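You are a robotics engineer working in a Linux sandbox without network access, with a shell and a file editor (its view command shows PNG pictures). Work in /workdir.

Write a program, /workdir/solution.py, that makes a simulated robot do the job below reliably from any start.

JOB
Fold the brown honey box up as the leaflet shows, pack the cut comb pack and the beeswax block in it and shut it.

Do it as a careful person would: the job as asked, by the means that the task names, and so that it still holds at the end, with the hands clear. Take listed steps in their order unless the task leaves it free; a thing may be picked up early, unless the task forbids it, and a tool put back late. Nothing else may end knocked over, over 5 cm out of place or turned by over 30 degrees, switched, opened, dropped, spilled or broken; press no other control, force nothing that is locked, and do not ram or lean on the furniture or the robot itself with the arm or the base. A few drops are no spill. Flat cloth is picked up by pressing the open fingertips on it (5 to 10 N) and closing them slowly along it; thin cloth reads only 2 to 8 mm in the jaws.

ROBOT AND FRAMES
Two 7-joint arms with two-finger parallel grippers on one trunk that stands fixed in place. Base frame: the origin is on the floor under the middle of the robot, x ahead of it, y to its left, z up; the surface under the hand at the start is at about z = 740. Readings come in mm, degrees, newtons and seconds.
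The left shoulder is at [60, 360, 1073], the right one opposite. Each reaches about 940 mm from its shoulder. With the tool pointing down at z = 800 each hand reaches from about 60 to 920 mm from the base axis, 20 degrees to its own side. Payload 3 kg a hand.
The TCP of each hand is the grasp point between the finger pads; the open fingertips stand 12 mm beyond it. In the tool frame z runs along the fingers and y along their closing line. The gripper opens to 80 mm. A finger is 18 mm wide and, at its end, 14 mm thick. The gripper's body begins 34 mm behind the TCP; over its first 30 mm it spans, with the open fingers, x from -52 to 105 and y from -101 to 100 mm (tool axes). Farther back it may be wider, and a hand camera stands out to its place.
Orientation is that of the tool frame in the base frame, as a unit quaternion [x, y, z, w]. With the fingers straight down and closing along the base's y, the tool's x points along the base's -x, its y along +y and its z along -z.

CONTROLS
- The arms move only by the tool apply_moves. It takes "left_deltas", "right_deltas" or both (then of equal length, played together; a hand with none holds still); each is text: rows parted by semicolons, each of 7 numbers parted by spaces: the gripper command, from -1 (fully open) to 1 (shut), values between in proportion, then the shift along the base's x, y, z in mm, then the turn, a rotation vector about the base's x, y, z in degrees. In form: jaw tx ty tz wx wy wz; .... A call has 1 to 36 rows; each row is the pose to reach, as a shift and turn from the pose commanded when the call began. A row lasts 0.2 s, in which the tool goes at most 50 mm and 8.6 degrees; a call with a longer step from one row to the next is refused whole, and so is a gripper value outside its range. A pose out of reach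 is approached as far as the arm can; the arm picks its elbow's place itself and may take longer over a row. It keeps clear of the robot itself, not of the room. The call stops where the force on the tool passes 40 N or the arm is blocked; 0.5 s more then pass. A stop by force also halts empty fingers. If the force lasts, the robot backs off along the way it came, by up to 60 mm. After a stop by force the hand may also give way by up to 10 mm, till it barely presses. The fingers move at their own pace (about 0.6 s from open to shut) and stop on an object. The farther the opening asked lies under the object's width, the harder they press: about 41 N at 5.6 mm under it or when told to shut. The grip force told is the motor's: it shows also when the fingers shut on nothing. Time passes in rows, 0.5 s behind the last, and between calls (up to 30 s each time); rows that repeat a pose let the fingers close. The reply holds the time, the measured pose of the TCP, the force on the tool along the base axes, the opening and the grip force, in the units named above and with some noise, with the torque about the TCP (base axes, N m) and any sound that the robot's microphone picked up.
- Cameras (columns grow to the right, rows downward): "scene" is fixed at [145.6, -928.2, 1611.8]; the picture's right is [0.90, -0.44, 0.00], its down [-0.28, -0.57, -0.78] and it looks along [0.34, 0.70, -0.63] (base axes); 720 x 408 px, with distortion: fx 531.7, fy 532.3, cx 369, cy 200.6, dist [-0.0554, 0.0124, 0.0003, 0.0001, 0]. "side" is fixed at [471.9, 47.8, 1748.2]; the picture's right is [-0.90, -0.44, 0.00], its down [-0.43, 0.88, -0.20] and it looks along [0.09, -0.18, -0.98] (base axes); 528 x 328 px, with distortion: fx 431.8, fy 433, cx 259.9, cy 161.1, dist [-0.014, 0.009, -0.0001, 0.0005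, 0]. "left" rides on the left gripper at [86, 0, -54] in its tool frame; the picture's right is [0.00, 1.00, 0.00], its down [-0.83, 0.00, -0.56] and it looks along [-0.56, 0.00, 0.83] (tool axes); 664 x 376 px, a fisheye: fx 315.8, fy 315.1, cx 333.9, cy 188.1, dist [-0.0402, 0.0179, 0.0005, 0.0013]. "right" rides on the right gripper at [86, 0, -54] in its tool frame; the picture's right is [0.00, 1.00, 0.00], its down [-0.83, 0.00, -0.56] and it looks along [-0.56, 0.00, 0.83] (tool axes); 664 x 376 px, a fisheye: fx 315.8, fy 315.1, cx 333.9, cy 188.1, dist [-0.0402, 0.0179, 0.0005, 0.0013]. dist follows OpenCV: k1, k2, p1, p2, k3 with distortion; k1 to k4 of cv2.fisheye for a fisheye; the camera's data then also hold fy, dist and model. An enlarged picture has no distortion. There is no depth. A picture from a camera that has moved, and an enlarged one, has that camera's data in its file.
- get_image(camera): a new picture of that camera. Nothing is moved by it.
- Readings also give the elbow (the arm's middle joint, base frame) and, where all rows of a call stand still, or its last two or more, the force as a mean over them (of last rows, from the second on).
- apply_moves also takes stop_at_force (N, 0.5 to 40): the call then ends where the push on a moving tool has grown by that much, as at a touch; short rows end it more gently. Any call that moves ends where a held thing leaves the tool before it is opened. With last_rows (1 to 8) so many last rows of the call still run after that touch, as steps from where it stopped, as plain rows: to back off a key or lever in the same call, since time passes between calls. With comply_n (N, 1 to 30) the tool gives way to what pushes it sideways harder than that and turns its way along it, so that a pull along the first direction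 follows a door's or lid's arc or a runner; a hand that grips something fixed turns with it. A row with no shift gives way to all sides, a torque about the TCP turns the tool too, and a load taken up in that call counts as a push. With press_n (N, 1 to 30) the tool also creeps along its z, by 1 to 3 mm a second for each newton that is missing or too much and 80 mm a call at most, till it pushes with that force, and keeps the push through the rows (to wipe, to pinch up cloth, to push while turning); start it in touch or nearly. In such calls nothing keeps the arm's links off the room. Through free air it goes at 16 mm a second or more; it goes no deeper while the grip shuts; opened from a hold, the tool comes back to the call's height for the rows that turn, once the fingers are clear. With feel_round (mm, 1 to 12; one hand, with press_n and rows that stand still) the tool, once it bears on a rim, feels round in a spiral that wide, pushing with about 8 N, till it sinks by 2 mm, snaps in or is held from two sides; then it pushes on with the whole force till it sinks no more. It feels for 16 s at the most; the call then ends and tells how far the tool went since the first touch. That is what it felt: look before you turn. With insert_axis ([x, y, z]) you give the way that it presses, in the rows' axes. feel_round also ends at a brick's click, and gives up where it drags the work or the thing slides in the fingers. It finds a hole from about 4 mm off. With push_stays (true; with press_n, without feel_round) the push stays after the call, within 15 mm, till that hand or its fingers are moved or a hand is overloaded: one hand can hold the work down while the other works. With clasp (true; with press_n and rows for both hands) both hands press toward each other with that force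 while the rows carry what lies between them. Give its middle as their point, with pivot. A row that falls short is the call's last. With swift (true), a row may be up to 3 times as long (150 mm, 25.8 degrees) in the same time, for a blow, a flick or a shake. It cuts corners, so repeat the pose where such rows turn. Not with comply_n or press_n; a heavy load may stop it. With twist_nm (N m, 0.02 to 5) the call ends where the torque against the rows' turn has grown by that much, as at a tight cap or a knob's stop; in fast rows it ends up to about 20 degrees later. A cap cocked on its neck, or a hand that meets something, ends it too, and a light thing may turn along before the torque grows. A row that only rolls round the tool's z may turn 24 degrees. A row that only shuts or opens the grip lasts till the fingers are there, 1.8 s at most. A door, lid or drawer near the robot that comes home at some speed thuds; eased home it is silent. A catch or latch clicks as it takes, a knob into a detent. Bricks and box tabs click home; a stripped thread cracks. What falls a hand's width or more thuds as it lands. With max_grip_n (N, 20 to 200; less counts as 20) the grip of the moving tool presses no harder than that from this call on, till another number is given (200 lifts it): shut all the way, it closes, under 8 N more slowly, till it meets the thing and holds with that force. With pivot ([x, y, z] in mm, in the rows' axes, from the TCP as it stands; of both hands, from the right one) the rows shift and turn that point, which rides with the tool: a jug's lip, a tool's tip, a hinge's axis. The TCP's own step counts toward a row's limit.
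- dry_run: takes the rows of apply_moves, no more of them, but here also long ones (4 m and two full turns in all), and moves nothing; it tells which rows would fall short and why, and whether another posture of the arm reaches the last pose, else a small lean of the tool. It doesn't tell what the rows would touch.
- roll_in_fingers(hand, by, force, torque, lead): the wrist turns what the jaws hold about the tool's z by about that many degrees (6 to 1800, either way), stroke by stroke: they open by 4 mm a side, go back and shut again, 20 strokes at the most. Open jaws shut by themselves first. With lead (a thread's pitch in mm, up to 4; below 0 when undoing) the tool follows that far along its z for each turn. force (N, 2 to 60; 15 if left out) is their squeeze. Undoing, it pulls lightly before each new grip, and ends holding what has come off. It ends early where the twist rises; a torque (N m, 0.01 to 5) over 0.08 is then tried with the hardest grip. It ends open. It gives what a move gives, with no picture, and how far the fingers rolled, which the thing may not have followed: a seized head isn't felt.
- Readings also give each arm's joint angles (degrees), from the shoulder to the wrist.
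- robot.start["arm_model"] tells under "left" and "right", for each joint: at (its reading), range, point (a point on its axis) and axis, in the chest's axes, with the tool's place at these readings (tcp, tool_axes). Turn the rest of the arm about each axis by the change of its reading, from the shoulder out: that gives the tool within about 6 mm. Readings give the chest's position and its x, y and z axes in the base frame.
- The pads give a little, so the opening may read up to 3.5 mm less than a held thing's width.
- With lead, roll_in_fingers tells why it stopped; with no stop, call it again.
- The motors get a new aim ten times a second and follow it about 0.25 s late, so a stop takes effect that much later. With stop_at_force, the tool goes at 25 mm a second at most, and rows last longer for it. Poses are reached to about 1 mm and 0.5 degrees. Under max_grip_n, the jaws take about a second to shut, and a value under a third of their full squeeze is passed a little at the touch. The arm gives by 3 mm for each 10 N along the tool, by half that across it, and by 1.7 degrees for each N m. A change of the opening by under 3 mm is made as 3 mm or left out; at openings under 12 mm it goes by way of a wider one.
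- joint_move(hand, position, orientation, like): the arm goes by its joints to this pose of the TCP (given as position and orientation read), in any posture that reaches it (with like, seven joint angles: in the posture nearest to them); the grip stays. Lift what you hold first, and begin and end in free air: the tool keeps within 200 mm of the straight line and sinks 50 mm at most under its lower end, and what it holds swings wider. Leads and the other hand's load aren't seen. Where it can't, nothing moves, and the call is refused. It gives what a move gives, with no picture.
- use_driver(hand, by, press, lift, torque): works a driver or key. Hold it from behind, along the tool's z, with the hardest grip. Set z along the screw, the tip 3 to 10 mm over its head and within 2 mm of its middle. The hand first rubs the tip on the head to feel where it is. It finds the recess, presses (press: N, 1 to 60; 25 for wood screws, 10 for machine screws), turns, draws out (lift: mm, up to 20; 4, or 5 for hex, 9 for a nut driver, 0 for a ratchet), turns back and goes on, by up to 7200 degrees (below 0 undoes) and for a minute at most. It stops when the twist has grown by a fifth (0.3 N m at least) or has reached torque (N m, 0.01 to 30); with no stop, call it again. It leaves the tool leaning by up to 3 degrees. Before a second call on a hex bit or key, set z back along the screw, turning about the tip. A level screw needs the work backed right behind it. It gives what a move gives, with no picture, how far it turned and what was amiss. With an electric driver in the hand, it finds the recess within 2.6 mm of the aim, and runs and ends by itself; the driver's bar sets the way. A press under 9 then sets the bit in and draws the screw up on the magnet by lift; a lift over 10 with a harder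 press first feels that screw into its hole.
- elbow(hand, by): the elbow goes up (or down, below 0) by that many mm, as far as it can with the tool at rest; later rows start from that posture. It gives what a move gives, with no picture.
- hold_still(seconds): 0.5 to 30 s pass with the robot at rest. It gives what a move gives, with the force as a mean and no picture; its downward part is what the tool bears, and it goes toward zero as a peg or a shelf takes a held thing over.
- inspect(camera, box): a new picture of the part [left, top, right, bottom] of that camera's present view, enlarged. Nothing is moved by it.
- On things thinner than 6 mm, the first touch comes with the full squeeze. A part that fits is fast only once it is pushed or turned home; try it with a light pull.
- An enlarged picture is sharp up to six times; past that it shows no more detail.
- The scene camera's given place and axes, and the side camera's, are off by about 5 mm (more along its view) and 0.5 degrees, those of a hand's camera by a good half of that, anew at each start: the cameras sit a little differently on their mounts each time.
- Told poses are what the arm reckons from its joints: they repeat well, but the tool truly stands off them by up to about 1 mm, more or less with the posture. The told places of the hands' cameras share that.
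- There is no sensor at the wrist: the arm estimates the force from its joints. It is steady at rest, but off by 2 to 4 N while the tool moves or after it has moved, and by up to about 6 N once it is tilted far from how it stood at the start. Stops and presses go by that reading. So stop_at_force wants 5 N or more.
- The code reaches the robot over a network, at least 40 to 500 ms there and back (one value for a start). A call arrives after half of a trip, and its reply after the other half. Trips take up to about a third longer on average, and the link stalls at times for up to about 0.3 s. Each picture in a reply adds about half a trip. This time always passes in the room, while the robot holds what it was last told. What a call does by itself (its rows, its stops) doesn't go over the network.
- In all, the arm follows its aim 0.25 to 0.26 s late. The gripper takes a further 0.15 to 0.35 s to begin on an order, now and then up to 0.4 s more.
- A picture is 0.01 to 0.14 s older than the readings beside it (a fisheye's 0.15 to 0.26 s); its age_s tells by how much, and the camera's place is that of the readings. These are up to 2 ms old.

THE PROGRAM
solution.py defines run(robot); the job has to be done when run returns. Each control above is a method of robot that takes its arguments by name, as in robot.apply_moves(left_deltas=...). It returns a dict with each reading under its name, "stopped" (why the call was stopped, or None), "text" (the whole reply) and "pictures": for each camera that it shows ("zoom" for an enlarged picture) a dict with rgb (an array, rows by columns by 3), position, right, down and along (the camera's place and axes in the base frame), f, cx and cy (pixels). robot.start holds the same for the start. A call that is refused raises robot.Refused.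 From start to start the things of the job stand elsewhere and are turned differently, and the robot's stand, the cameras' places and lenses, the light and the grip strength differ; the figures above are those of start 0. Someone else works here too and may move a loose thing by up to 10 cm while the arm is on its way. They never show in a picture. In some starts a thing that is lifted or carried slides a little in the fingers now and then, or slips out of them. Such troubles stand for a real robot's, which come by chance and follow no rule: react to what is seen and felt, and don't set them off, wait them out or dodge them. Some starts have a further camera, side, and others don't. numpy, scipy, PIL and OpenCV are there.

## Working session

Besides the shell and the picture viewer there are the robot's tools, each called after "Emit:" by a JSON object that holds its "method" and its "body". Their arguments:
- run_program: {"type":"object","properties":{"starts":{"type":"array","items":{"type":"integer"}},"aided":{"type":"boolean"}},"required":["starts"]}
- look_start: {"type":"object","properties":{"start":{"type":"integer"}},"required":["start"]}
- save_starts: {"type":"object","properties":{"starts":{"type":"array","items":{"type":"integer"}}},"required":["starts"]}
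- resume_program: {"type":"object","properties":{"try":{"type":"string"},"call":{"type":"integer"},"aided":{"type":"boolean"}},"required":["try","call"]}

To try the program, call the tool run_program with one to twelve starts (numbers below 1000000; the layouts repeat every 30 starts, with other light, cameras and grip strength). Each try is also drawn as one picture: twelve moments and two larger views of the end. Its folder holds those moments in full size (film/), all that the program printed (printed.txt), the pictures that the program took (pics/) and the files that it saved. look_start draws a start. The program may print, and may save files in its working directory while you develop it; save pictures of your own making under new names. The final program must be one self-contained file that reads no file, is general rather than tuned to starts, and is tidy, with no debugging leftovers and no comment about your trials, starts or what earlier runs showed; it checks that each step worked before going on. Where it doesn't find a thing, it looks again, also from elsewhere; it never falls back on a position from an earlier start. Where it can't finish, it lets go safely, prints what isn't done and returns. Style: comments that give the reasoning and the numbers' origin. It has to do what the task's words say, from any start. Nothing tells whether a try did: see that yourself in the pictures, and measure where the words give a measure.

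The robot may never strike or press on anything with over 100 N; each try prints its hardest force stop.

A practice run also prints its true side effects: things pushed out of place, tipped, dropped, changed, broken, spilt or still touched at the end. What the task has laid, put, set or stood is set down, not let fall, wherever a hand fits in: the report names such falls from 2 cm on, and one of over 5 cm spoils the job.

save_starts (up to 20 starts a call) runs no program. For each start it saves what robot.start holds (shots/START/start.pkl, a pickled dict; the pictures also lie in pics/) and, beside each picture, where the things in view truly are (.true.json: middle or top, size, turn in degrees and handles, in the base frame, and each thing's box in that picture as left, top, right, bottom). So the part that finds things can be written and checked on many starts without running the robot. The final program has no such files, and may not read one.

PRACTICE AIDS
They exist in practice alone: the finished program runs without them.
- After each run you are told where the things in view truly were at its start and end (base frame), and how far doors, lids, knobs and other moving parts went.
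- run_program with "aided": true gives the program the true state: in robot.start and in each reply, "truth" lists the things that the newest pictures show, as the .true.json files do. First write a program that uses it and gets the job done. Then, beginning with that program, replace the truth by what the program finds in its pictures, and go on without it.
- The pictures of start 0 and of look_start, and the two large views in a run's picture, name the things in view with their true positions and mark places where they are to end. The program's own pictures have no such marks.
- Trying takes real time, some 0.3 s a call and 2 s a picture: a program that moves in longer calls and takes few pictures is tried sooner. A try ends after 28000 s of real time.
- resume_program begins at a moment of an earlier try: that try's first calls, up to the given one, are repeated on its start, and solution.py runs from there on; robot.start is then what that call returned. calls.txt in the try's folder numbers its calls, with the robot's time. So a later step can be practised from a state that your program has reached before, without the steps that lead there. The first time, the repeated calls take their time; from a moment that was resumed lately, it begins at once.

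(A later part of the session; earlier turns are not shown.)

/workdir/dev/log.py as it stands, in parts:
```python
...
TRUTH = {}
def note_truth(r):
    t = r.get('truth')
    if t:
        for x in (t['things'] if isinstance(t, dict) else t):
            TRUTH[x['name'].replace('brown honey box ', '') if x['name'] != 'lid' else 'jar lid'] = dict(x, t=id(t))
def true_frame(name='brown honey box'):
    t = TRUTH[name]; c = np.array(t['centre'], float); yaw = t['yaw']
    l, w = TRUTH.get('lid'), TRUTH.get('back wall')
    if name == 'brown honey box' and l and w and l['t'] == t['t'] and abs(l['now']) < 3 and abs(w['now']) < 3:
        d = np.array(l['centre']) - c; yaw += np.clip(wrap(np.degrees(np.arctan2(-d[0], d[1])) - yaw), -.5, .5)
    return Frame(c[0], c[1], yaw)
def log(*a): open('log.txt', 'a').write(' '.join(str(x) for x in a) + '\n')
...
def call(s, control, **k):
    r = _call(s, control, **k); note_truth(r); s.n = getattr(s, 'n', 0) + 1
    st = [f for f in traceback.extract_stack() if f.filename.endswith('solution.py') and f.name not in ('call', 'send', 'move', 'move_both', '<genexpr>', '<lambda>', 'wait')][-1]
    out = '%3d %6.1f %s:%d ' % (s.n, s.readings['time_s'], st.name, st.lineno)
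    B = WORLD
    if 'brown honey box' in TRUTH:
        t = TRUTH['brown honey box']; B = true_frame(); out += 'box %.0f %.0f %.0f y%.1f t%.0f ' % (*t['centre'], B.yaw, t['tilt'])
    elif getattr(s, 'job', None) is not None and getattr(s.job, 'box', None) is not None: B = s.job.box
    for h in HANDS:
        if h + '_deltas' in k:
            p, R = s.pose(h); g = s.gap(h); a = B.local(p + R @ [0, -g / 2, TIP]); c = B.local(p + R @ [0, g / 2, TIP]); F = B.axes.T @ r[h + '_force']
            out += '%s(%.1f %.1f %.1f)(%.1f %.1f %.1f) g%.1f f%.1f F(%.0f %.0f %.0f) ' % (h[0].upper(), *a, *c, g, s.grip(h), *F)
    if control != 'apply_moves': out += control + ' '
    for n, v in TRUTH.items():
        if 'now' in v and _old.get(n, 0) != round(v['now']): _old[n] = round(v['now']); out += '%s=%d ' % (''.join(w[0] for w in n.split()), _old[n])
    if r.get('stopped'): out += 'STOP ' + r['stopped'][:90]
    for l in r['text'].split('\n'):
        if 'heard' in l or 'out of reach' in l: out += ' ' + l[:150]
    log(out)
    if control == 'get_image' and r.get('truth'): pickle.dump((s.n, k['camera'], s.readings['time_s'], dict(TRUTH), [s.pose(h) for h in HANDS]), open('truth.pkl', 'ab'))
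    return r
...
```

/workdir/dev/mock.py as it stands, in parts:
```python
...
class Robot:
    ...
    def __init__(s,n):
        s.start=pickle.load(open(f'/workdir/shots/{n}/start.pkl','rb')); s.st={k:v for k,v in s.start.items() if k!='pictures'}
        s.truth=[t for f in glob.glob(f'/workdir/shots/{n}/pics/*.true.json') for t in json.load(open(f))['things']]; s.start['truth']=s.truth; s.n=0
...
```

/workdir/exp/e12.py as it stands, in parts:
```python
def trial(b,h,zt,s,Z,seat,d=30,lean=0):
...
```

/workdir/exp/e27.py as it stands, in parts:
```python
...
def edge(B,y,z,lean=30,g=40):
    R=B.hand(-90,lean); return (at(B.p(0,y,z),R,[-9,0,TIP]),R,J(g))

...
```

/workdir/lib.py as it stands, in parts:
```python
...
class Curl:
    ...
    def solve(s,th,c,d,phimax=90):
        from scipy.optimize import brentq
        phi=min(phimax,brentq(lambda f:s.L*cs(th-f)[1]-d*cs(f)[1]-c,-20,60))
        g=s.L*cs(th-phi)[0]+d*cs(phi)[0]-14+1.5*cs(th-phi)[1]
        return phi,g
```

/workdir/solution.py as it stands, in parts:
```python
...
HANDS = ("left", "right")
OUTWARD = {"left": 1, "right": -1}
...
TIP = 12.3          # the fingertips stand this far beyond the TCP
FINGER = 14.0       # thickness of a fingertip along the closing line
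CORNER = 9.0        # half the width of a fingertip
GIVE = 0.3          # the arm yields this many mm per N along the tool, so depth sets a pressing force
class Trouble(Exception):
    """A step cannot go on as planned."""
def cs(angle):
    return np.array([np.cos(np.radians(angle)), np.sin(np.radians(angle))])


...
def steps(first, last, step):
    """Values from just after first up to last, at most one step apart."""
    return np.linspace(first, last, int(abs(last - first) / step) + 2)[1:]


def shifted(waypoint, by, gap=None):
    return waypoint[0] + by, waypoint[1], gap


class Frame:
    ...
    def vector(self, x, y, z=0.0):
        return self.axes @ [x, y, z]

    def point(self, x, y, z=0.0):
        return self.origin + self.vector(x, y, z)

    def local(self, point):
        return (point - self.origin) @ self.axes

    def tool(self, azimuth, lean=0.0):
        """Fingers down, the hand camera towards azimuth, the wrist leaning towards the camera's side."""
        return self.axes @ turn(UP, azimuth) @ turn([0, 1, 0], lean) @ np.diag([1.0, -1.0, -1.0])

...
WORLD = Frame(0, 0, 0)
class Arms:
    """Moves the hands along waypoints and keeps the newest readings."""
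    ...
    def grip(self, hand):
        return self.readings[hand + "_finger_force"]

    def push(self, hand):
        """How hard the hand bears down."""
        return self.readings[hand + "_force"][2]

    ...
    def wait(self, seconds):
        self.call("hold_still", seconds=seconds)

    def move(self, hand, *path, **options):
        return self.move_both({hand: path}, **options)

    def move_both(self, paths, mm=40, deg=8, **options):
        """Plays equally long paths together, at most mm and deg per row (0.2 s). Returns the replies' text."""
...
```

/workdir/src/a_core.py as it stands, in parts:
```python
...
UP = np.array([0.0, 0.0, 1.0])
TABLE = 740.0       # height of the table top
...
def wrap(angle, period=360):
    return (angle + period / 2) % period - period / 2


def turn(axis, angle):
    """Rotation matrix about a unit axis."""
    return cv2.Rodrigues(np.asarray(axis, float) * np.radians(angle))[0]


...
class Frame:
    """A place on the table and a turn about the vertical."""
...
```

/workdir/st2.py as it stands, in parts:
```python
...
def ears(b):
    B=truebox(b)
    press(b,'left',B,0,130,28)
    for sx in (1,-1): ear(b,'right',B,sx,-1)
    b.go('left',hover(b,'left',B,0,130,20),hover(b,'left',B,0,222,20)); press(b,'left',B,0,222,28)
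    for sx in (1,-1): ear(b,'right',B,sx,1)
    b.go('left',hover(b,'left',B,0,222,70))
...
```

```bash
cd /workdir && cat > src/b_vision.py <<'E'


# ---------------------------------------------------------------------------------------------- the blank

CARD = 3.0                                  # thickness of the card; the creases turn about its middle plane
HALF_X, HALF_Y, WALL = 76.5, 61.5, 43.1     # the bottom's creases and the height of the walls
EAR_Y, ROLL_Y, LID_Y, FLAP_Y, WING_X = 58.3, -108.0, 104.6, 217.5, 72.0     # the other creases, blank lying flat
LID = FLAP_Y - LID_Y
MIDDLE = 48.0       # Y of the flat blank's middle
SWEEP = 215.0       # the flat blank's corners lie within this radius of its middle
SIDE_NAMES = {1: "right", -1: "left"}


def both_halves(*corners):
    return [(sign * x, y) for x, y in corners for sign in (1, -1)]


def panels():
    """name: (parent, a point of the crease, direction away from the crease, corners), traced from the flat blank."""
    found = {
        "bottom": (None, (0, 0), (0, 1), both_halves((HALF_X, -HALF_Y), (HALF_X, HALF_Y))),
        "front wall": ("bottom", (0, -HALF_Y), (0, -1), both_halves((78, -HALF_Y), (78, -104.6))),
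        "wall top": ("front wall", (0, -104.6), (0, -1), both_halves((74, -104.6), (73.7, -111.3))),
        "inner wall": ("wall top", (0, -111.3), (0, -1), both_halves((73.7, -111.3), (70.8, -153))),
        "back wall": ("bottom", (0, HALF_Y), (0, 1), both_halves((76.3, HALF_Y), (76.3, LID_Y))),
        "lid": ("back wall", (0, LID_Y), (0, 1), both_halves((72.5, LID_Y), (72.5, FLAP_Y))),
        "flap": ("lid", (0, FLAP_Y), (0, 1), both_halves((67, FLAP_Y), (55.5, 251.5)))}
    for sign, side in SIDE_NAMES.items():
        for name, (parent, (x, y), (u, v), corners) in {
            "side": ("bottom", (HALF_X, 0), (1, 0), [(HALF_X, -59), (119.7, -59), (119.7, 59), (HALF_X, 59)]),
            "front ear": (side + " side", (0, -EAR_Y), (0, -1),
                          [(79.7, -EAR_Y), (117.7, -EAR_Y), (117.7, -94.7), (107.5, -114.7), (79.7, -114.7)]),
            "back ear": (side + " side", (0, EAR_Y), (0, 1),
                         [(79.7, EAR_Y), (117.7, EAR_Y), (117.7, 88), (107.5, 108), (79.7, 108)]),
            "wing": ("lid", (WING_X, 0), (1, 0), [(WING_X, 109.5), (79, 111), (86, 115.5), (93, 123.5), (100.5, 135),
                                                  (107, 148), (107, 197), (WING_X, 210.5)]),
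        }.items():
            found[f"{side} {name}"] = parent, (sign * x, y), (sign * u, v), [(sign * a, b) for a, b in corners]
    return found


def slab(corners, height):
    return np.array([(x, y, z) for z in (0.0, height) for x, y in corners])


PANELS = panels()
SLABS = {name: slab(panel[3], CARD) for name, panel in PANELS.items()}
CREASES = [name for name in PANELS if name != "bottom"]
PLACE = ["x", "y", "yaw"]
GOODS = {"comb pack": (82.0, 56.0, 20.0), "wax block": (80.0, 48.0, 17.0)}     # length, width, height


def frame_of(state):
    return Frame(state["x"], state["y"], state["yaw"])


def box_pieces(state):
    """Corners of every panel in the base frame. A state holds the box's place and the angle of each crease."""
    frame = frame_of(state)
    placed = {"bottom": (frame.axes, frame.origin)}
    for name in CREASES:
        parent, (x, y), (u, v), _ = PANELS[name]
        axes, origin = placed[parent]
        pivot, folded = np.array([x, y, CARD / 2]), turn([v, -u, 0], state[name])
        placed[name] = axes @ folded, origin + axes @ (pivot - folded @ pivot)
    return [SLABS[name] @ axes.T + origin for name, (axes, origin) in placed.items()]


def block_pieces(name, floor):
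    """The same for one of the goods, lying on a floor that high above the table."""
    length, width, height = GOODS[name]
    corners = slab(both_halves((length / 2, -width / 2), (length / 2, width / 2)), height) + floor * UP
    return lambda state: [corners @ frame_of(state).axes.T + frame_of(state).origin]


# ---------------------------------------------------------------------------------------------- vision

class View:
    """A hand camera's picture. Shapes are compared with it by the shadow they would cast on the table from the lens."""

    def __init__(self, picture, mount):
        self.picture = picture
        self.set_mount(mount)
        rgb = cv2.GaussianBlur(picture["rgb"].astype(np.float32), (0, 0), 0.8) + 1
        # The green table serves as colour reference, which takes out the camera's cast and exposure.
        lit = rgb[rgb[..., 1] > 50]
        redness = lit[:, 0] / lit[:, 1]
        rgb /= np.median(lit[redness < np.percentile(redness, 10) + 0.06], axis=0)
        red, blue = np.log(rgb[..., 0] / rgb[..., 1]), np.log(rgb[..., 2] / rgb[..., 1])
        # Log colour ratios (red, blue) against the table: card (0.26, -0.11), wax and comb (0.3 to 0.4, -0.5),
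        # the comb's label (0.16, -0.04) and 1.7 times as bright, the grey robot (0.13, 0.07).
        self.table = ((red < 0.08) & (np.abs(blue) < 0.12) & (rgb[..., 1] > 0.3)).astype(np.float32)
        self.card = ((red > 0.19) & (red < 0.42) & (blue > -0.28) & (blue < -0.03)).astype(np.float32)
        self.yellow = ((red > 0.18) & (blue < -0.28)).astype(np.float32)
        self.label = ((red > 0.1) & (red < 0.21) & (np.abs(blue + 0.06) < 0.09) & (rgb[..., 1] > 1.2)).astype(np.float32)
        self.warmth = rgb[..., 0] - rgb[..., 1]     # zero on the table, in shadow too, so edges are not biased

    def set_mount(self, mount):
        """Corrects the told camera pose by a shift (mm) and a turn (degrees) in the camera's own axes."""
        told = np.column_stack([self.picture[axis] for axis in ("right", "down", "along")])
        self.position = self.picture["position"] + told @ mount[:3]
        self.axes = told @ cv2.Rodrigues(np.radians(mount[3:]))[0]

    def cast(self, points):
        rays = points - self.position
        return self.position[:2] + rays[..., :2] * (TABLE - self.position[2]) / np.minimum(rays[..., 2:], -1)

    def rays(self, xy, height=0.0):
        """Directions, in camera axes, to places at a height above the table."""
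        return (np.concatenate([xy, np.full(xy.shape[:-1] + (1,), TABLE + height)], -1) - self.position) @ self.axes

    def sample(self, layer, xy, height=0.0):
        """Values of a picture layer at a 2-D array of places; zero outside the picture."""
        x, y, z = np.moveaxis(self.rays(xy, height), -1, 0)
        radius = np.hypot(x, y) + 1e-9
        angle = np.arctan2(radius, z)
        scale = angle * np.polyval([*self.picture["dist"][::-1], 1], angle ** 2) / radius
        columns = self.picture["cx"] + self.picture["f"] * x * scale
        rows = self.picture["cy"] + self.picture["fy"] * y * scale
        return cv2.remap(layer, columns.astype(np.float32), rows.astype(np.float32), cv2.INTER_LINEAR)


class Grid:
    """A raster over a part of the table; its rows run along the base's y and its columns along x."""

    def __init__(self, low, high, cell):
        self.low, self.cell = np.asarray(low, float), cell
        self.xy = np.stack(np.meshgrid(*(np.arange(a, b, cell) for a, b in zip(low, high))), -1)

    def paint(self, shapes):
        mask = np.zeros(self.xy.shape[:2], np.uint8)
        for shape in shapes:
            corners = np.round((shape - self.low) / self.cell * 16).astype(np.int32)
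            cv2.fillConvexPoly(mask, cv2.convexHull(corners), 1, shift=4)
        return mask


TABLE_GRID = Grid((150, -600), (950, 600), 4)


def best_match(layers, templates, period):
    """Slides and turns templates (convex shapes about the origin, one list per layer) over layers on TABLE_GRID.

    Returns the best place and the mean value of the layers under the templates there."""
    cell = TABLE_GRID.cell
    reach = cell * np.ceil(max(np.linalg.norm(shape, axis=1).max() for shapes in templates for shape in shapes) / cell)
    window = Grid((-reach, -reach), (reach + 1, reach + 1), cell)
    best = {}, -np.inf
    for yaw in range(0, period, 5):
        masks = [window.paint([shape @ turn(UP, yaw)[:2, :2].T for shape in shapes]).astype(np.float32)
                 for shapes in templates]
        score = sum(cv2.filter2D(layer, -1, mask, borderType=cv2.BORDER_CONSTANT) for layer, mask in zip(layers, masks))
        score /= np.sum(masks)
        if score.max() > best[1]:
            x, y = TABLE_GRID.xy.reshape(-1, 2)[score.argmax()]
            best = {"x": x, "y": y, "yaw": wrap(yaw)}, score.max()
    return best


def climb(views, layers, grid, pieces, state, moves):
    """Changes one value after another, by the offsets in moves, so that the shape covers the most of the layers."""
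    maps = [view.sample(layer, grid.xy) for view, layer in zip(views, layers)]

    def cover(trial):
        corners = pieces(trial)
        return sum(values[grid.paint([view.cast(piece) for piece in corners]) > 0].sum()
                   for view, values in zip(views, maps))

    for name, offsets in moves:
        state = max(({**state, name: state[name] + offset} for offset in sorted(offsets, key=abs)), key=cover)
    return state


def find_blank(views):
    """Rough place of the flat blank anywhere on the table, or None."""
    evidence = np.clip(sum(view.sample(view.card - view.table, TABLE_GRID.xy) for view in views), -1, 1)
    place, score = best_match([evidence], [[corners[:, :2] for corners in SLABS.values()]], 360)
    return place if score > 0.6 else None


def find_block(name, views, floor=0.0):
    """Frame of one of the goods, its X along the long side, or None."""
    length, width, height = GOODS[name]

    def evidence(layer):
        return np.max([view.sample(getattr(view, layer), TABLE_GRID.xy, floor + height) for view in views], axis=0)

    def band(first, last):
        return np.array([(x, y) for x in (first, last) for y in (-width / 2 + 3, width / 2 - 3)])

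    if name == "comb pack":     # orange ends, and a pale label across the middle 30 mm
        place, score = best_match([evidence("yellow"), evidence("label") - evidence("yellow")],
                                  [[band(-38, -19), band(19, 38)], [band(-11, 11)]], 180)
    else:
        place, score = best_match([evidence("yellow") - evidence("label")], [[band(3 - length / 2, length / 2 - 3)]], 180)
    if score < 0.7:
        return None
    grid = Grid((place["x"] - 90, place["y"] - 90), (place["x"] + 90, place["y"] + 90), 0.75)
    layers = [2 * np.maximum(view.yellow, view.label * (name == "comb pack")) - 1 for view in views]
    moves = [(key, step * np.arange(-3, 4)) for step in (2, 1, 0.4) for key in PLACE]
    return frame_of(climb(views, layers, grid, block_pieces(name, floor), place, moves))


def outline(view, pieces):
    """Points on the rim of the pieces' joint shadow, as weights of the pieces' corners, and the outward normals."""
    shadows = [view.cast(piece) for piece in pieces]
    firsts = np.cumsum([0] + [len(piece) for piece in pieces])
    weights, normals, hulls = [], [], []
    for shadow, first in zip(shadows, firsts):
        ring = cv2.convexHull(shadow.astype(np.float32), returnPoints=False)[:, 0]
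        sides = shadow[np.roll(ring, -1)] - shadow[ring]
        lengths = np.linalg.norm(sides, axis=1)
        outward = sides[:, ::-1] * [1, -1] / lengths[:, None]
        hulls.append((outward, (outward * shadow[ring]).sum(1)))
        for a, b, length, normal in zip(ring, np.roll(ring, -1), lengths, outward):
            for along in np.arange(2.5, length - 2, 4) / length:
                weight = np.zeros(firsts[-1])
                weight[[first + a, first + b]] = 1 - along, along
                weights.append(weight)
                normals.append(normal)
    weights, normals = np.array(weights), np.array(normals)
    points = view.cast(weights @ np.vstack(pieces))
    free = np.ones(len(points), bool)
    for margin in (0.2, 2.5, 5):    # also drops the rims of slits, which are too narrow to show the table
        for outward, limits in hulls:
            free &= ((points + margin * normals) @ outward.T > limits).any(1)
    return weights[free], normals[free]


def find_edges(view, pieces, reach):
    """Searches across the expected rim for steps from card to table.

    Returns the rim points that found one (weights, normals), the rays to the steps, and how many points were in plain view."""
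    weights, normals = outline(view, pieces)
    points = view.cast(weights @ np.vstack(pieces))
    pixel = np.linalg.norm(view.rays(points), axis=1) / view.picture["f"]      # mm on the table
    count = int(reach / np.median(pixel)) + 4
    offsets = np.arange(-count, count + 1) * pixel[:, None]
    lines = points[:, None] + offsets[..., None] * normals[:, None]
    across = normals[:, None, ::-1] * [1, -1]
    warmth = np.mean([view.sample(view.warmth, lines + side * across) for side in (-1.2, 0, 1.2)], axis=0)
    card, table = view.sample(view.card, lines) > 0.5, view.sample(view.table, lines) > 0.5
    drop = warmth[:, 2:-4] - warmth[:, 4:-2]
    is_step = (card[:, :-6] | card[:, 1:-5]) & table[:, 6:] & (drop > 0.05)
    is_step &= (drop >= np.roll(drop, 1, axis=1)) & (drop >= np.roll(drop, -1, axis=1))
    is_step[:, [0, -1]] = False
    found = np.flatnonzero(is_step.any(1))
    nearest = np.where(is_step, np.abs(offsets[:, 3:-3]), np.inf).argmin(1)[found]
    before, peak, after = (drop[found, nearest + i] for i in (-1, 0, 1))
    distance = offsets[found, nearest + 3] + pixel[found] * 0.5 * (after - before) / (2 * peak - before - after + 1e-6)
    plain = (card | table)[:, [count - 3, count + 3]].all(1).sum()
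    return weights[found], normals[found], view.rays(points[found] + distance[:, None] * normals[found]), plain


def fit_box(views, state, spread, mount=None):
    """Fits the values named in spread (their prior standard deviations) to the box's rim in the views.

    With a mount, the camera's six mount errors are fitted too. Returns the state, the mount and the share of
    the visible rim that agrees."""
    names = list(spread)
    prior = np.array([state[name] for name in names] + [0.0] * 6 * (mount is not None))
    sigma = np.array([*spread.values()] + [3, 3, 3, 0.3, 0.3, 0.3] * (mount is not None))     # as told of the mounts
    values = prior.copy()
    if mount is not None:
        values[-6:] = mount

    def pieces_for(trial):
        if mount is not None:
            for view in views:
                view.set_mount(trial[-6:])
        return box_pieces({**state, **dict(zip(names, trial))})

    def misses(trial):
        corners = np.vstack(pieces_for(trial))
        return np.concatenate([
            ((view.cast(weights @ corners) - view.cast(view.position + rays @ view.axes.T)) * normals).sum(1)
            for view, (weights, normals, rays, _) in zip(views, edges)])

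    for reach in (14, 10, 7, 5, 3, 2.5):
        pieces = pieces_for(values)
        edges = [find_edges(view, pieces, reach) for view in views]
        miss = misses(values)
        slopes = np.column_stack([(misses(values + 0.05 * unit) - miss) / 0.05 for unit in np.eye(len(values))])
        change = np.zeros(len(values))
        for scale in reach / np.array([2, 3, 4, 4]):    # robust least squares: far-off edges lose their weight
            weighted = slopes.T / (1 + ((miss + slopes @ change) / scale) ** 2) ** 2
            change = -np.linalg.solve(weighted @ slopes + np.diag(sigma ** -2.0),
                                      weighted @ miss + (values - prior) / sigma ** 2)
        values = values + change
    agreeing = np.sum(np.abs(misses(values)) < 1.5) / max(sum(edge[3] for edge in edges), 40)
    return {**state, **dict(zip(names, values))}, values[-6:] if mount is not None else None, agreeing
E
cat > tools/tv.py <<'E'
import sys,json,glob,pickle,time,numpy as np,cv2
from PIL import Image
exec(open('/workdir/src/a_core.py').read()+open('/workdir/src/b_vision.py').read())
np.set_printoptions(precision=1,suppress=True,linewidth=200)
def load(p):
    d=json.load(open(p+'.json'))
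    for k in('position','right','down','along'): d[k]=np.array(d[k])
    d['rgb']=np.array(Image.open(p+'.png').convert('RGB')); return d
def truths(run):
    f=open(run+'/truth.pkl','rb'); out=[]
    try:
        while 1: out.append(pickle.load(f))
    except EOFError: return out
def runpics(run): return [p[:-4] for p in sorted(glob.glob(run+'/pics/*.png')) if '/000_' not in p]
FLAT={**{n:0. for n in CREASES}}
def pix(view,xy):
    H,W=view.table.shape; U,V=np.meshgrid(np.arange(W,dtype=np.float32),np.arange(H,dtype=np.float32))
    return np.c_[view.sample(U,xy[None])[0],view.sample(V,xy[None])[0]]
def draw(view,state,S=2):
    im=cv2.resize(view.picture['rgb'],None,fx=S,fy=S,interpolation=cv2.INTER_CUBIC); P=box_pieces(state)
    w,n=outline(view,P)
    for u,v in pix(view,view.cast(w@np.vstack(P))): cv2.circle(im,(int((u+.5)*S),int((v+.5)*S)),1,(255,0,255),-1)
    w,n,r,_=find_edges(view,P,2.5)
    if len(r):
        for u,v in pix(view,view.cast(view.position+r@view.axes.T)): cv2.circle(im,(int((u+.5)*S),int((v+.5)*S)),1,(0,255,255),-1)
    return im
E
cat > /tmp/t1.py <<'E'
exec(open('/workdir/tools/tv.py').read())
for run in ('runs/045_start13','runs/045_start16','runs/045_start8'):
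    P=runpics(run); T=truths(run); V=[View(load(p),np.zeros(6)) for p in P]
    t=time.time(); pl=find_blank(V[:2]); t1=time.time()-t; b=T[0][3]['brown honey box']
    st,_,ag=fit_box(V[:2],{**FLAT,**pl},{'x':15,'y':15,'yaw':5}); print(run,pl,[round(st[k],1) for k in PLACE],ag,b['centre'],b['yaw'],t1,time.time()-t)
    for nm,tn in (('comb pack','cut comb pack'),('wax block','beeswax block')):
        for i,vs in [(1,V[:2])]+[(i,[V[i]]) for i in range(2,8)]:
            t=time.time(); F=find_block(nm,vs); tt=T[i][3][tn]
            print('  ',nm,i,None if F is None else (F.origin[:2]-tt['centre'][:2],round(wrap(F.yaw-tt['yaw'],180),1)),end='')
        print(round(time.time()-t,2))
b=T[-1][3]['brown honey box']
ims=[]
for v in V[-2:]:
    st,_,ag=fit_box([v],{**FLAT,'x':590,'y':10,'yaw':100},{'x':15,'y':15,'yaw':5}); print([round(st[k],1) for k in PLACE],ag,b['centre'],b['yaw'])
    st,m,ag=fit_box([v],st,{'x':.1,'y':.1,'yaw':5},np.zeros(6)); print(m,ag); ims.append(draw(v,st))
Image.fromarray(np.vstack(ims)).save('view/m.png')
E
python3 /tmp/t1.py
```

```text
runs/045_start13 {'x': np.int64(466), 'y': np.int64(24), 'yaw': -170.0} [np.float64(467.8), np.float64(23.1), np.float64(-169.3)] 0.6938775510204082 [464.0, 21.0, 741.0] -169.0 0.5299735069274902 0.6965959072113037
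   comb pack 1 (array([-3.2,  1.2]), np.float64(1.0))   comb pack 2 None   comb pack 3 (array([-0.8,  7.2]), np.float64(-9.2))   comb pack 4 (array([-3.2, -1. ]), np.float64(-5.0))   comb pack 5 (array([ 2. , -2.2]), np.float64(1.0))   comb pack 6 None   comb pack 7 (array([-0.4,  2. ]), np.float64(-0.2))0.34
   wax block 1 (array([2.8, 2. ]), np.float64(0.0))   wax block 2 (array([2.8, 2. ]), np.float64(0.0))   wax block 3 (array([-0.2,  2. ]), np.float64(0.8))   wax block 4 None   wax block 5 None   wax block 6 (array([1.2, 2. ]), np.float64(0.0))   wax block 7 None0.18
runs/045_start16 {'x': np.int64(534), 'y': np.int64(0), 'yaw': 105.0} [np.float64(535.6), np.float64(-0.9), np.float64(105.5)] 0.5067264573991032 [535.0, 7.0, 741.0] 106.0 0.5587067604064941 0.952073335647583
   comb pack 1 (array([ 1. , -7.2]), np.float64(-2.0))   comb pack 2 None   comb pack 3 None   comb pack 4 (array([ 0.2, -8. ]), np.float64(-1.2))   comb pack 5 (array([ 4.4, -6. ]), np.float64(-0.8))   comb pack 6 None   comb pack 7 (array([ 0.8, -2. ]), np.float64(0.0))0.39
   wax block 1 (array([ 0., -3.]), np.float64(-1.2))   wax block 2 (array([ 0.8, -3. ]), np.float64(-2.0))   wax block 3 (array([1.2, 0. ]), np.float64(-0.4))   wax block 4 None   wax block 5 (array([  1.4, -26.2]), np.float64(5.0))   wax block 6 (array([-2.2,  3.8]), np.float64(0.0))   wax block 7 None0.19
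runs/045_start8 {'x': np.int64(638), 'y': np.int64(40), 'yaw': 140.0} [np.float64(640.5), np.float64(40.5), np.float64(139.7)] 0.8084415584415584 [639.0, 39.0, 741.0] 140.0 0.5833344459533691 0.7931280136108398
   comb pack 1 (array([0.4, 1. ]), np.float64(-0.6))   comb pack 2 None   comb pack 3 None   comb pack 4 (array([0.4, 0. ]), np.float64(0.0))   comb pack 5 (array([ 0. , -1.6]), np.float64(-0.6))   comb pack 6 None   comb pack 7 (array([ 0. , -1.6]), np.float64(-0.8))0.4
   wax block 1 (array([0.4, 0.4]), np.float64(0.0))   wax block 2 (array([0.4, 1. ]), np.float64(0.2))   wax block 3 (array([-0.4,  2. ]), np.float64(0.8))   wax block 4 None   wax block 5 None   wax block 6 (array([2.2, 2. ]), np.float64(0.0))   wax block 7 None0.14
[np.float64(596.2), np.float64(4.4), np.float64(103.8)] 0.7628205128205128 [598.0, 4.0, 741.0] 104.0
[ 1.1  1.1  4.1  0.1 -0.   0. ] 0.9484536082474226
[np.float64(598.4), np.float64(3.7), np.float64(103.8)] 0.9823788546255506 [598.0, 4.0, 741.0] 104.0
[-1.7  0.2  1.1  0.   0.2  0.3] 0.9831932773109243
```

```bash
cd /workdir && cat > src/c_job.py <<'E'


# ---------------------------------------------------------------------------------------------- seeing and checking

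REST = {hand: WORLD.tip(420, 330 * OUTWARD[hand], 230, 90 * OUTWARD[hand]) for hand in HANDS}
AWAY = {hand: WORLD.tip(420, 450 * OUTWARD[hand], 230, 90 * OUTWARD[hand]) for hand in HANDS}
LENS, GAZE = np.array([86.0, 0.0, -54.0]), np.array([-0.47, 0.0, 0.88])     # tool axes; GAZE passes clear of the fingers


def easy_azimuth(hand, place):
    """The camera azimuth in the middle of the wrist's range (about 150 degrees either way) at that place."""
    return np.degrees(np.arctan2(place[1] - 360 * OUTWARD[hand], place[0] - 60)) + 135 * OUTWARD[hand]


def viewpoint(target, azimuth, distance, lean=0):
    rotation = WORLD.tool(azimuth, lean)
    return target - rotation @ (LENS + distance * GAZE), rotation, 80


class Bench:
    """The arms, their cameras and what is known about the box."""

    def __init__(self, robot):
        self.arms = Arms(robot)
        self.move, self.move_both, self.wait = self.arms.move, self.arms.move_both, self.arms.wait
        self.mounts = {hand: np.zeros(6) for hand in HANDS}
        self.state = dict.fromkeys(PLACE + CREASES, 0.0)
        self.near = self.far = None     # x of the table's near edge, and of the nearest thing standing behind

    @property
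    def box(self):
        return frame_of(self.state)

    def view(self, hand, *path):
        """Takes a picture at the end of a path; a repeated last row lets the camera come to rest."""
        if path:
            self.move(hand, *path, path[-1])
        return View(self.arms.call("get_image", camera=hand)["pictures"][hand], self.mounts[hand])

    def overview(self, x=500, y=300):
        """Both halves of the table from above."""
        self.move_both({hand: 2 * [WORLD.tip(x, y * OUTWARD[hand], 300, 90 * OUTWARD[hand], -10, 80)] for hand in HANDS})
        return [self.view(hand) for hand in HANDS]

    def search(self, what, finder):
        """Looks over the whole table, from other places too, until finder(views) gives a result."""
        for x, y in ((500, 300), (420, 220), (600, 400)):
            views = self.overview(x, y)
            found = finder(views)
            if found is not None:
                return found, views
        raise Trouble(f"the {what} is not to be seen")

    def survey(self):
        """Finds the flat blank, calibrates both cameras on it and measures the free part of the table."""
        place, first_views = self.search("blank", find_blank)
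        self.state.update(place)
        middle = self.box.point(0, MIDDLE)
        self.move_both({hand: [AWAY[hand]] for hand in HANDS})
        seen = []
        for hand, first in zip(HANDS, first_views):
            # Seen from three sides, a mount error shifts the blank three ways, which tells the two apart.
            views = [self.view(hand, viewpoint(middle, (90 + swing) * OUTWARD[hand], distance))
                     for swing, distance in ((-60, 340), (0, 280), (70, 340))] + [first]
            self.state, self.mounts[hand], agreeing = fit_box(
                views, self.state, {"x": 15, "y": 15, "yaw": 5}, self.mounts[hand])
            self.move(hand, AWAY[hand])
            if agreeing < 0.7:
                raise Trouble("the pictures of the blank do not agree with each other")
            seen += views
        x, y = np.moveaxis(TABLE_GRID.xy, -1, 0)
        green = np.max([view.sample(view.table, TABLE_GRID.xy) for view in seen], axis=0) > 0.5
        self.near = x[0, np.argmax(green[np.abs(y[:, 0]) < 400].mean(0) > 0.3)]
        known = np.max([view.sample(view.card + view.yellow, TABLE_GRID.xy) for view in seen], axis=0) > 0.5
        foreign = cv2.morphologyEx((~green & ~known).astype(np.uint8), cv2.MORPH_OPEN, np.ones((11, 11))) > 0
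        self.far = np.min(x[foreign & (x > self.near + 300) & (np.abs(y) < 330)], initial=900)

    def match(self, views, loose):
        """Updates the state from the views, trying every angle for the loose creases. False if they don't fit it."""
        middle = self.box.point(0, MIDDLE)[:2]
        grid = Grid(middle - 360, middle + 360, 2)
        layers = [view.card - view.table for view in views]
        sweep = [(name, np.arange(-4, 130, 4) - 4 * round(self.state[name] / 4)) for name in loose]
        slide = [(name, step * np.arange(-8, 9)) for step in (14, 4, 2) for name in PLACE if name != "yaw" or step < 9]
        spread = {"x": 15, "y": 15, "yaw": 5,
                  **{name: 10 if name in loose else 4 if self.state[name] > 4 else 0.5 for name in CREASES}}
        for moves in (sweep, slide + sweep + slide):    # the second round follows a box that has been moved
            state = climb(views, layers, grid, box_pieces, self.state, moves)
            state, _, agreeing = fit_box(views, state, spread)
            if agreeing > 0.75:
                self.state = state
                return True
        return False

    def look(self, hand, *loose, at=None):
        """Measures the box from the waypoint at, or from where the hand is; failing that, from higher up."""
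        if self.match([self.view(hand, *([at] if at else []))], loose):
            return
        self.withdraw()
        self.search("box", lambda views: self.match(views, loose) or None)
        self.move_both({each: [REST[each]] for each in HANDS})

    def look_over(self, hand, y, *loose):
        """Measures the box from straight above its middle line, where the tops of all walls show against the table."""
        self.look(hand, *loose, at=viewpoint(self.box.point(0, y), self.box.yaw + 90 * OUTWARD[hand], 300, -12))

    def withdraw(self):
        """Eases the fingers, draws both hands out along their own axes and takes them to rest."""
        for hand in HANDS:
            position, rotation = self.arms.pose(hand)
            gap = self.arms.gap(hand)
            here = position, rotation, min(80, gap + 8) if gap > 1 else 0
            if position[2] < TABLE + 170:
                self.move(hand, here, shifted(here, -15 * rotation[:, 2]), shifted(here, -70 * rotation[:, 2]),
                          mm=6, max_grip_n=200)
                self.move(hand, shifted(self.arms.aim[hand], 80 * UP))
        self.move_both({hand: [REST[hand]] for hand in HANDS})

    def repeat(self, goal, done, act, recheck, tries=3):
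        """Acts until done() holds. An attempt that is cut short is followed by a retreat and by recheck()."""
        for _ in range(tries):
            if done():
                return
            try:
                act()
            except Trouble as trouble:
                print(f"{goal}: {trouble}")
                self.withdraw()
                recheck()
        if not done():
            raise Trouble(f"no success with {goal}")

    def hold_down(self, y):
        """The left fingertips pin the lid to the table with about 25 N. They land slowly, as the table is hard."""
        self.move("left", *(self.box.tip(0, y, z, 90, gap=80) for z in (60, 6)))
        self.move("left", self.box.tip(0, y, CARD - 28 * GIVE, 90), mm=1.3)

    def lift_off(self, hand, height=60):
        self.move(hand, shifted(self.arms.aim[hand], height * UP))


# ---------------------------------------------------------------------------------------------- moving the goods

PARK_Y = -400       # the goods wait here, beyond the right hand's lowest moves and short of the table's end
GRIP_Z = 9.0        # fingertip height when gripping the goods: clear of the blank, 8 to 11 mm of pad on their sides


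class Porter(Bench):
    """Finds, grips, carries and sets down the comb pack and the wax block."""

    def locate(self, name):
        return self.search(name, lambda views: find_block(name, views))[0]

    def grasp(self, hand, name, place):
        """Grips one of the goods last seen at place, following it if it is moved meanwhile."""
        width, height = GOODS[name][1:]
        for _ in range(5):
            easy = easy_azimuth(hand, place.origin)
            place = Frame(*place.origin[:2], easy + wrap(place.yaw - easy, 180))
            above = np.linalg.norm(self.arms.pose(hand)[0][:2] - place.origin[:2]) < 30
            path = [place.tip(0, 0, z, 0, gap=80) for z in ([height + 12] if above else [130, height + 12])]
            found = find_block(name, [self.view(hand, *path)]) or find_block(name, [self.view(hand, place.tip(0, 0, 200, 0))])
            if found is None:
                break
            place, last = Frame(*found.origin[:2], place.yaw + wrap(found.yaw - place.yaw, 180)), place
            if np.linalg.norm(place.origin - last.origin) > 12 or abs(place.yaw - last.yaw) > 10:
                continue
            self.move(hand, place.tip(0, 0, height + 8, 0))
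            self.move(hand, place.tip(0, 0, GRIP_Z, 0), mm=2, stop_at_force=10)
            self.move(hand, place.tip(0, 0, GRIP_Z, 0, gap=0), max_grip_n=20)
            if abs(self.arms.gap(hand) - width) < 4:
                return place
            self.move(hand, place.tip(0, 0, GRIP_Z, 0, gap=80), place.tip(0, 0, GRIP_Z, 0), place.tip(0, 0, 60, 0))
        raise Trouble(f"no grip on the {name}")

    def carry(self, hand, name, *path, mm=30):
        self.move(hand, *path, mm=mm)
        if self.arms.gap(hand) < GOODS[name][1] - 6:
            raise Trouble(f"the {name} has slipped out")

    def bring(self, hand, name, place, to, yaw=None):
        """Carries one of the goods to a spot on the table, low enough for a slip to do no harm."""
        self.move_both({each: [AWAY[each]] for each in HANDS if each != hand})
        place = self.grasp(hand, name, place)
        goal = Frame(*to, place.yaw if yaw is None else yaw)
        halfway = Frame(to[0], max(to[1], PARK_Y + 110), goal.yaw)    # enters the parking row square, past the neighbour
        self.carry(hand, name, *(frame.tip(0, 0, GRIP_Z + 12, 0) for frame in (place, halfway, goal)),
                   goal.tip(0, 0, GRIP_Z + 5, 0))
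        self.move(hand, goal.tip(0, 0, GRIP_Z, 0), mm=1.5)
        self.move(hand, goal.tip(0, 0, GRIP_Z, 0, gap=80), max_grip_n=200)
        return find_block(name, [self.view(hand, goal.tip(0, 0, 130, 0))])

    def handover_spot(self, others):
        """A free spot on the table that both hands reach well."""
        x, y = np.moveaxis(TABLE_GRID.xy, -1, 0)
        taken = TABLE_GRID.paint([piece[:, :2] for piece in box_pieces(self.state) + others])
        room = cv2.distanceTransform(1 - taken, cv2.DIST_L2, 5) * TABLE_GRID.cell
        room = np.min([room, x - self.near - 20, self.far - 70 - x, np.full(x.shape, 60)], axis=0)
        reach = np.hypot(x - 60, np.abs(y) + 360)
        return TABLE_GRID.xy.reshape(-1, 2)[np.argmax(room - np.abs(reach - 520) / 20)]

    def park(self, name, x):
        """Puts one of the goods on the right, from where the right hand can later pack it without passing the lid."""
        place = self.locate(name)
        within_reach = False

        def act():
            nonlocal place, within_reach
            if within_reach or place.origin[1] < 60:
                place = self.bring("right", name, place, (x, PARK_Y), -90) or self.locate(name)
            else:
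                place = self.bring("left", name, place, self.handover_spot([])) or self.locate(name)
                within_reach = True

        def recheck():
            nonlocal place, within_reach
            place, within_reach = self.locate(name), False

        self.repeat(f"setting the {name} aside", lambda: np.linalg.norm(place.origin[:2] - [x, PARK_Y]) < 25,
                    act, recheck, tries=6)
        return place
E
cat > src/d_fold.py <<'E'


# ---------------------------------------------------------------------------------------------- folding

def spring_back(angle):
    """Where a crease comes to rest after it was held at an angle for some seconds (measured on this card)."""
    return 0.6 * (angle - 14) + 5


class Crease:
    """A crease lying on the table, and the hand poses that curl the panel beyond it up.

    No finger gets under flat card. So the inner finger pins the card some way back from the crease, the outer
    pad grips the panel's cut edge by friction, and the hand rolls about the inner finger while it closes."""

    def __init__(self, box, x, y, outward, azimuth, width):
        self.hinge, self.outward, self.width = box.point(x, y), box.vector(*outward), width
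        self.upright = box.tool(azimuth)

    def tips(self, out, z, gap):
        """Upright hand with the outer pad that far out from the crease."""
        return self.hinge + (out - gap / 2) * self.outward + (z + TIP) * UP, self.upright, gap

    def pose(self, roll, gap, back, z, asked=None):
        """Hand rolled about the inner fingertip's outer edge, which stands back from the crease at height z."""
        rolled = turn(np.cross(self.outward, UP), roll)
        pivot = self.hinge - back * self.outward + z * UP
        return (pivot + rolled @ ((FINGER + gap / 2) * self.outward + TIP * UP), rolled @ self.upright,
                gap if asked is None else asked)

    def gap_at(self, angle, roll, back):
        """The opening at which the outer pad just touches the panel's edge."""
        return np.dot([self.width, CARD / 2], cs(angle - roll)) + back * cs(roll)[0] - FINGER

    def curl(self, first, last, back, most_roll):
        """(angle, roll, gap) along a stroke. The edge keeps its spot on the pad until the roll reaches its limit,
        then slides up it; once the panel has passed the finger's direction, the fingertip pushes on its face."""
        spot = max(self.width * cs(first)[1] - 1, 0)
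        for angle in steps(first, last, 3):
            if angle > 90 + most_roll:
                cos, sin = cs(angle)
                radius = back * cs(most_roll)[1]
                x, z = back + radius * cos + CARD / 2 * sin, radius * sin - CARD / 2 * (cos + 1)
                yield angle, np.degrees(np.arctan2(z, x)), np.hypot(x, z) - FINGER
            else:
                roll = most_roll if angle >= 100 else min(most_roll, brentq(
                    lambda r: self.width * cs(angle - r)[1] - back * cs(r)[1] - spot, -20, 60))
                yield angle, roll, self.gap_at(angle, roll, back)


PIN_Z = -8.0    # aimed height of the pinning finger: 11 mm under the card's top, which gives 20 to 25 N


class Folder(Porter):
    """The folds of the leaflet."""

    def bite(self, hand, crease, angle, back):
        """Pins the card and squeezes the panel's edge. Returns the opening asked, the true back and the roll."""
        gap = crease.gap_at(angle, 0, back)
        wide = min(80, gap + 8)
        # Rolled a little, so that the outer tip stands lower than the inner one and reaches down past the edge.
        roll = -np.degrees(1.45 / wide) if angle < 3 else -0.5

        def pose(z, asked=None):
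            return crease.pose(roll, wide, back + (wide - gap) / 2, z, asked)

        self.move(hand, pose(50), pose(7))
        self.move(hand, pose(0.3), mm=1.2)
        for squeeze in (6, 10, 14):     # the fingers close while they barely press, or they would not slide
            self.move(hand, pose(0.3, gap - squeeze))
            if self.arms.grip(hand) > 2.5:
                break
        self.move(hand, pose(PIN_Z, gap - squeeze), mm=2)
        asked = min(gap - squeeze - 3.1, self.arms.gap(hand) - 5.5)     # the jaws ignore steps under 3 mm
        self.move(hand, pose(PIN_Z, asked))
        # The outer pad now lies on the edge, which gives the crease's place better than any picture.
        closed = self.arms.gap(hand) - gap
        crease.hinge = crease.hinge + closed / 2 * crease.outward
        return asked, back + closed, roll

    def stroke(self, hand, crease, angle, last, back, most_roll, hold=3):
        """Curls a panel from its present angle up to last, holds it there and lets it spring back."""
        if angle < 60:
            asked, back, first_roll = self.bite(hand, crease, angle, back)
        else:   # a standing panel is simply pushed over
            self.move(hand, crease.pose(0, 70, back, 70), *(crease.pose(20, 62, back, z) for z in (20, 6)))
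            self.move(hand, crease.pose(20, 62, back, -5), mm=1.5)
            asked, first_roll, angle = 62, 0, min(angle, 80)
        path = list(crease.curl(angle, last, back, most_roll))
        forth = []
        for reached, roll, gap in path:
            wanted = gap - np.interp(reached, [40, 90], [5.5, 1.5])     # less squeeze once the edge has to slide
            z = PIN_Z - np.interp(roll, [0, 6], [0, 1.5]) + np.interp(reached, [30, 60], [0, 2.5])
            forth.append(crease.pose(roll + first_roll * np.clip(1 - roll / 5, 0, 1), gap, back, z,
                                     asked if reached < 25 and wanted > asked - 2 else min(asked, wanted)))
        self.move(hand, *forth)
        self.wait(hold)
        # Back the same way: a panel let go while bent would shove the whole card along.
        returning = [step for step in path[::-2] if step[0] > spring_back(last) - 12]
        _, roll, gap = returning[-1]
        self.move(hand, *(crease.pose(r, g, back, -5, g + 1) for _, r, g in returning),
                  *(crease.pose(roll, gap + 4, back, z) for z in (-2, 1, 4, 8, 20)))
        self.move(hand, crease.pose(roll, gap + 10, back, 45, min(80, gap + 10)), crease.tips(40, 110, 80))

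    # Step 2: the sides.

    def side_crease(self, sign, azimuth):
        return Crease(self.box, sign * HALF_X, 0, (sign, 0), azimuth, WALL)

    def lift_side(self, sign, azimuth=-90):
        """Curls a side up far enough (33 degrees) for the fingers to close on it."""
        name = SIDE_NAMES[sign] + " side"

        def recheck():
            self.look("right", name, at=self.side_crease(sign, azimuth).tips(40, 110, 80))

        def act():
            # From flat the pad holds only the edge's lowest millimetres, so a short stroke comes first.
            last, back = (32, 30) if self.state[name] < 5 else (70, 44)
            self.stroke("right", self.side_crease(sign, azimuth), self.state[name], last, back, 31, 0.5 if last < 40 else 3)
            self.state[name] = spring_back(last)
            self.look("right", name)

        recheck()
        self.repeat(f"lifting the {name}", lambda: self.state[name] > 33, act, recheck, tries=6)

    def clamp_side(self, sign, azimuth):
        """Shuts the fingers on a raised side, just above the bottom, which sets it upright and makes it a handle."""
        crease = self.side_crease(sign, azimuth)
        self.move("right", crease.tips(42, 60, 80), crease.tips(42, 9, 80))
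        self.move("right", crease.tips(42, 3.8, 80), mm=1.5)
        self.move("right", *2 * [crease.tips(2, 3.8, 0)], max_grip_n=20)
        if not 1.5 < self.arms.gap("right") < 6:
            raise Trouble("the side is not between the fingers")

    def bring_blank(self, work):
        """Raises one side and slides the blank by it to the work place, lid to the left."""
        sign = min((1, -1), key=lambda s: self.box.point(s * HALF_X, 0) @ [1, 0.3, 0])    # away from the leaflet
        name = SIDE_NAMES[sign] + " side"

        def grip_azimuth():
            # A turn beyond the wrist's range begins with the hand the other way round and takes two grips.
            return -90 if -125 < wrap(self.box.yaw) < 105 else 90 - 360 * (wrap(self.box.yaw) > 0)

        def act():
            azimuth = grip_azimuth()
            self.lift_side(sign, azimuth)
            self.clamp_side(sign, azimuth)
            yaw, middle = wrap(self.box.yaw), self.box.point(0, MIDDLE)[:2]
            last_yaw = 0 if azimuth == -90 else yaw - 75 * np.sign(yaw)
            end = work.point(0, MIDDLE)[:2]
            swing_x = min(end[0], self.far - SWEEP - 25) if abs(yaw) > 10 else end[0]
            stations = [(min(swing_x, middle[0]), middle[1], yaw), (swing_x, end[1], yaw),
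                        *((swing_x, end[1], angle) for angle in steps(yaw, last_yaw, 6))]
            path = []
            for x, y, angle in stations + [(*end, 0)] * (last_yaw == 0):
                place = Frame(*Frame(x, y, angle).point(0, -MIDDLE)[:2], angle)
                path.append(place.tip(sign * (HALF_X + 2), 0, 4.5, azimuth))
            self.move("right", *path, mm=25)
            self.move("right", shifted(path[-1], 0, gap=80), max_grip_n=200)
            self.state.update({"x": place.origin[0], "y": place.origin[1], "yaw": last_yaw, name: spring_back(90)})
            self.look("right", name, at=shifted(path[-1], 150 * UP))

        self.move("left", AWAY["left"])
        self.repeat("bringing the blank to the work place",
                    lambda: np.linalg.norm(self.box.origin - work.origin) < 15 and abs(wrap(self.box.yaw)) < 5,
                    act, lambda: self.look_over("right", 0, name), tries=4)
        return sign

    def fold_side(self, sign):
        """Bends a side far over the bottom, so that it springs back to upright."""
        name = SIDE_NAMES[sign] + " side"
        last = 160

        def act():
            nonlocal last
            if self.state[name] < 45:
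                self.lift_side(sign)
                self.clamp_side(sign, -90)
                self.move("right", self.side_crease(sign, -90).tips(42, 3.8, 80), max_grip_n=200)
                self.state[name] = spring_back(90)
                self.look("right", name, at=self.side_crease(sign, -90).tips(40, 110, 80))
            crease = self.side_crease(sign, -90)

            def pushing(angle):     # the fingertip on the side's outer face, 35 mm from the crease
                cos, sin = cs(angle)
                return crease.tips(35 * cos + CARD / 2 * sin, 35 * sin + CARD / 2 * (1 - cos), 60)

            self.hold_down(130)
            self.move("right", crease.tips(42, 60, 60), crease.tips(42, 12, 60))
            self.move("right", *(crease.tips(out, z, 60) for out, z in ((28, 20), (15, 29), (2, 35))),
                      *map(pushing, steps(90, last, 4)), mm=5)
            self.wait(5)
            self.move("right", *map(pushing, steps(last, 85, 10)), crease.tips(20, 35, 60), crease.tips(20, 70, 60), mm=8)
            self.lift_off("left")
            self.move("left", REST["left"])
            self.state[name] = spring_back(last)
            self.look_over("right", 10, name)
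            last = min(172, last + (90 - self.state[name]) / 0.6)

        self.repeat(f"folding the {name}", lambda: self.state[name] > 85, act, lambda: self.look_over("right", 10, name))

    # Step 3: the ears.

    def lift_front_edge(self):
        """Raises the far end of the front wall for a finger to get under; once the ears are in, the hand has no room."""
        def recheck():
            self.look_over("right", -40, "inner wall")

        def act():
            crease = Crease(self.box, 0, ROLL_Y, (0, -1), -180, 45)
            self.move("right", crease.tips(40, 110, 80))
            angle = self.state["inner wall"]
            self.stroke("right", crease, angle if angle > 5 else 0, 58, 38, 31)
            self.state["inner wall"] = spring_back(58)
            recheck()

        self.repeat("lifting the front edge", lambda: self.state["inner wall"] > 20, act, recheck, tries=4)

    def fold_ears(self, end):
        """Sweeps both ears of one end (-1 front, 1 back) inwards with the shut fingers, to 145 degrees."""
        length, names = (56, "front ear") if end < 0 else (49, "back ear")
        names = {sign: f"{side} {names}" for sign, side in SIDE_NAMES.items()}

        def act():
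            box = self.box
            self.hold_down(130 if end < 0 else 222)
            for sign, name in names.items():
                if self.state[name] > 65:
                    continue

                def at(x, y, z=16):
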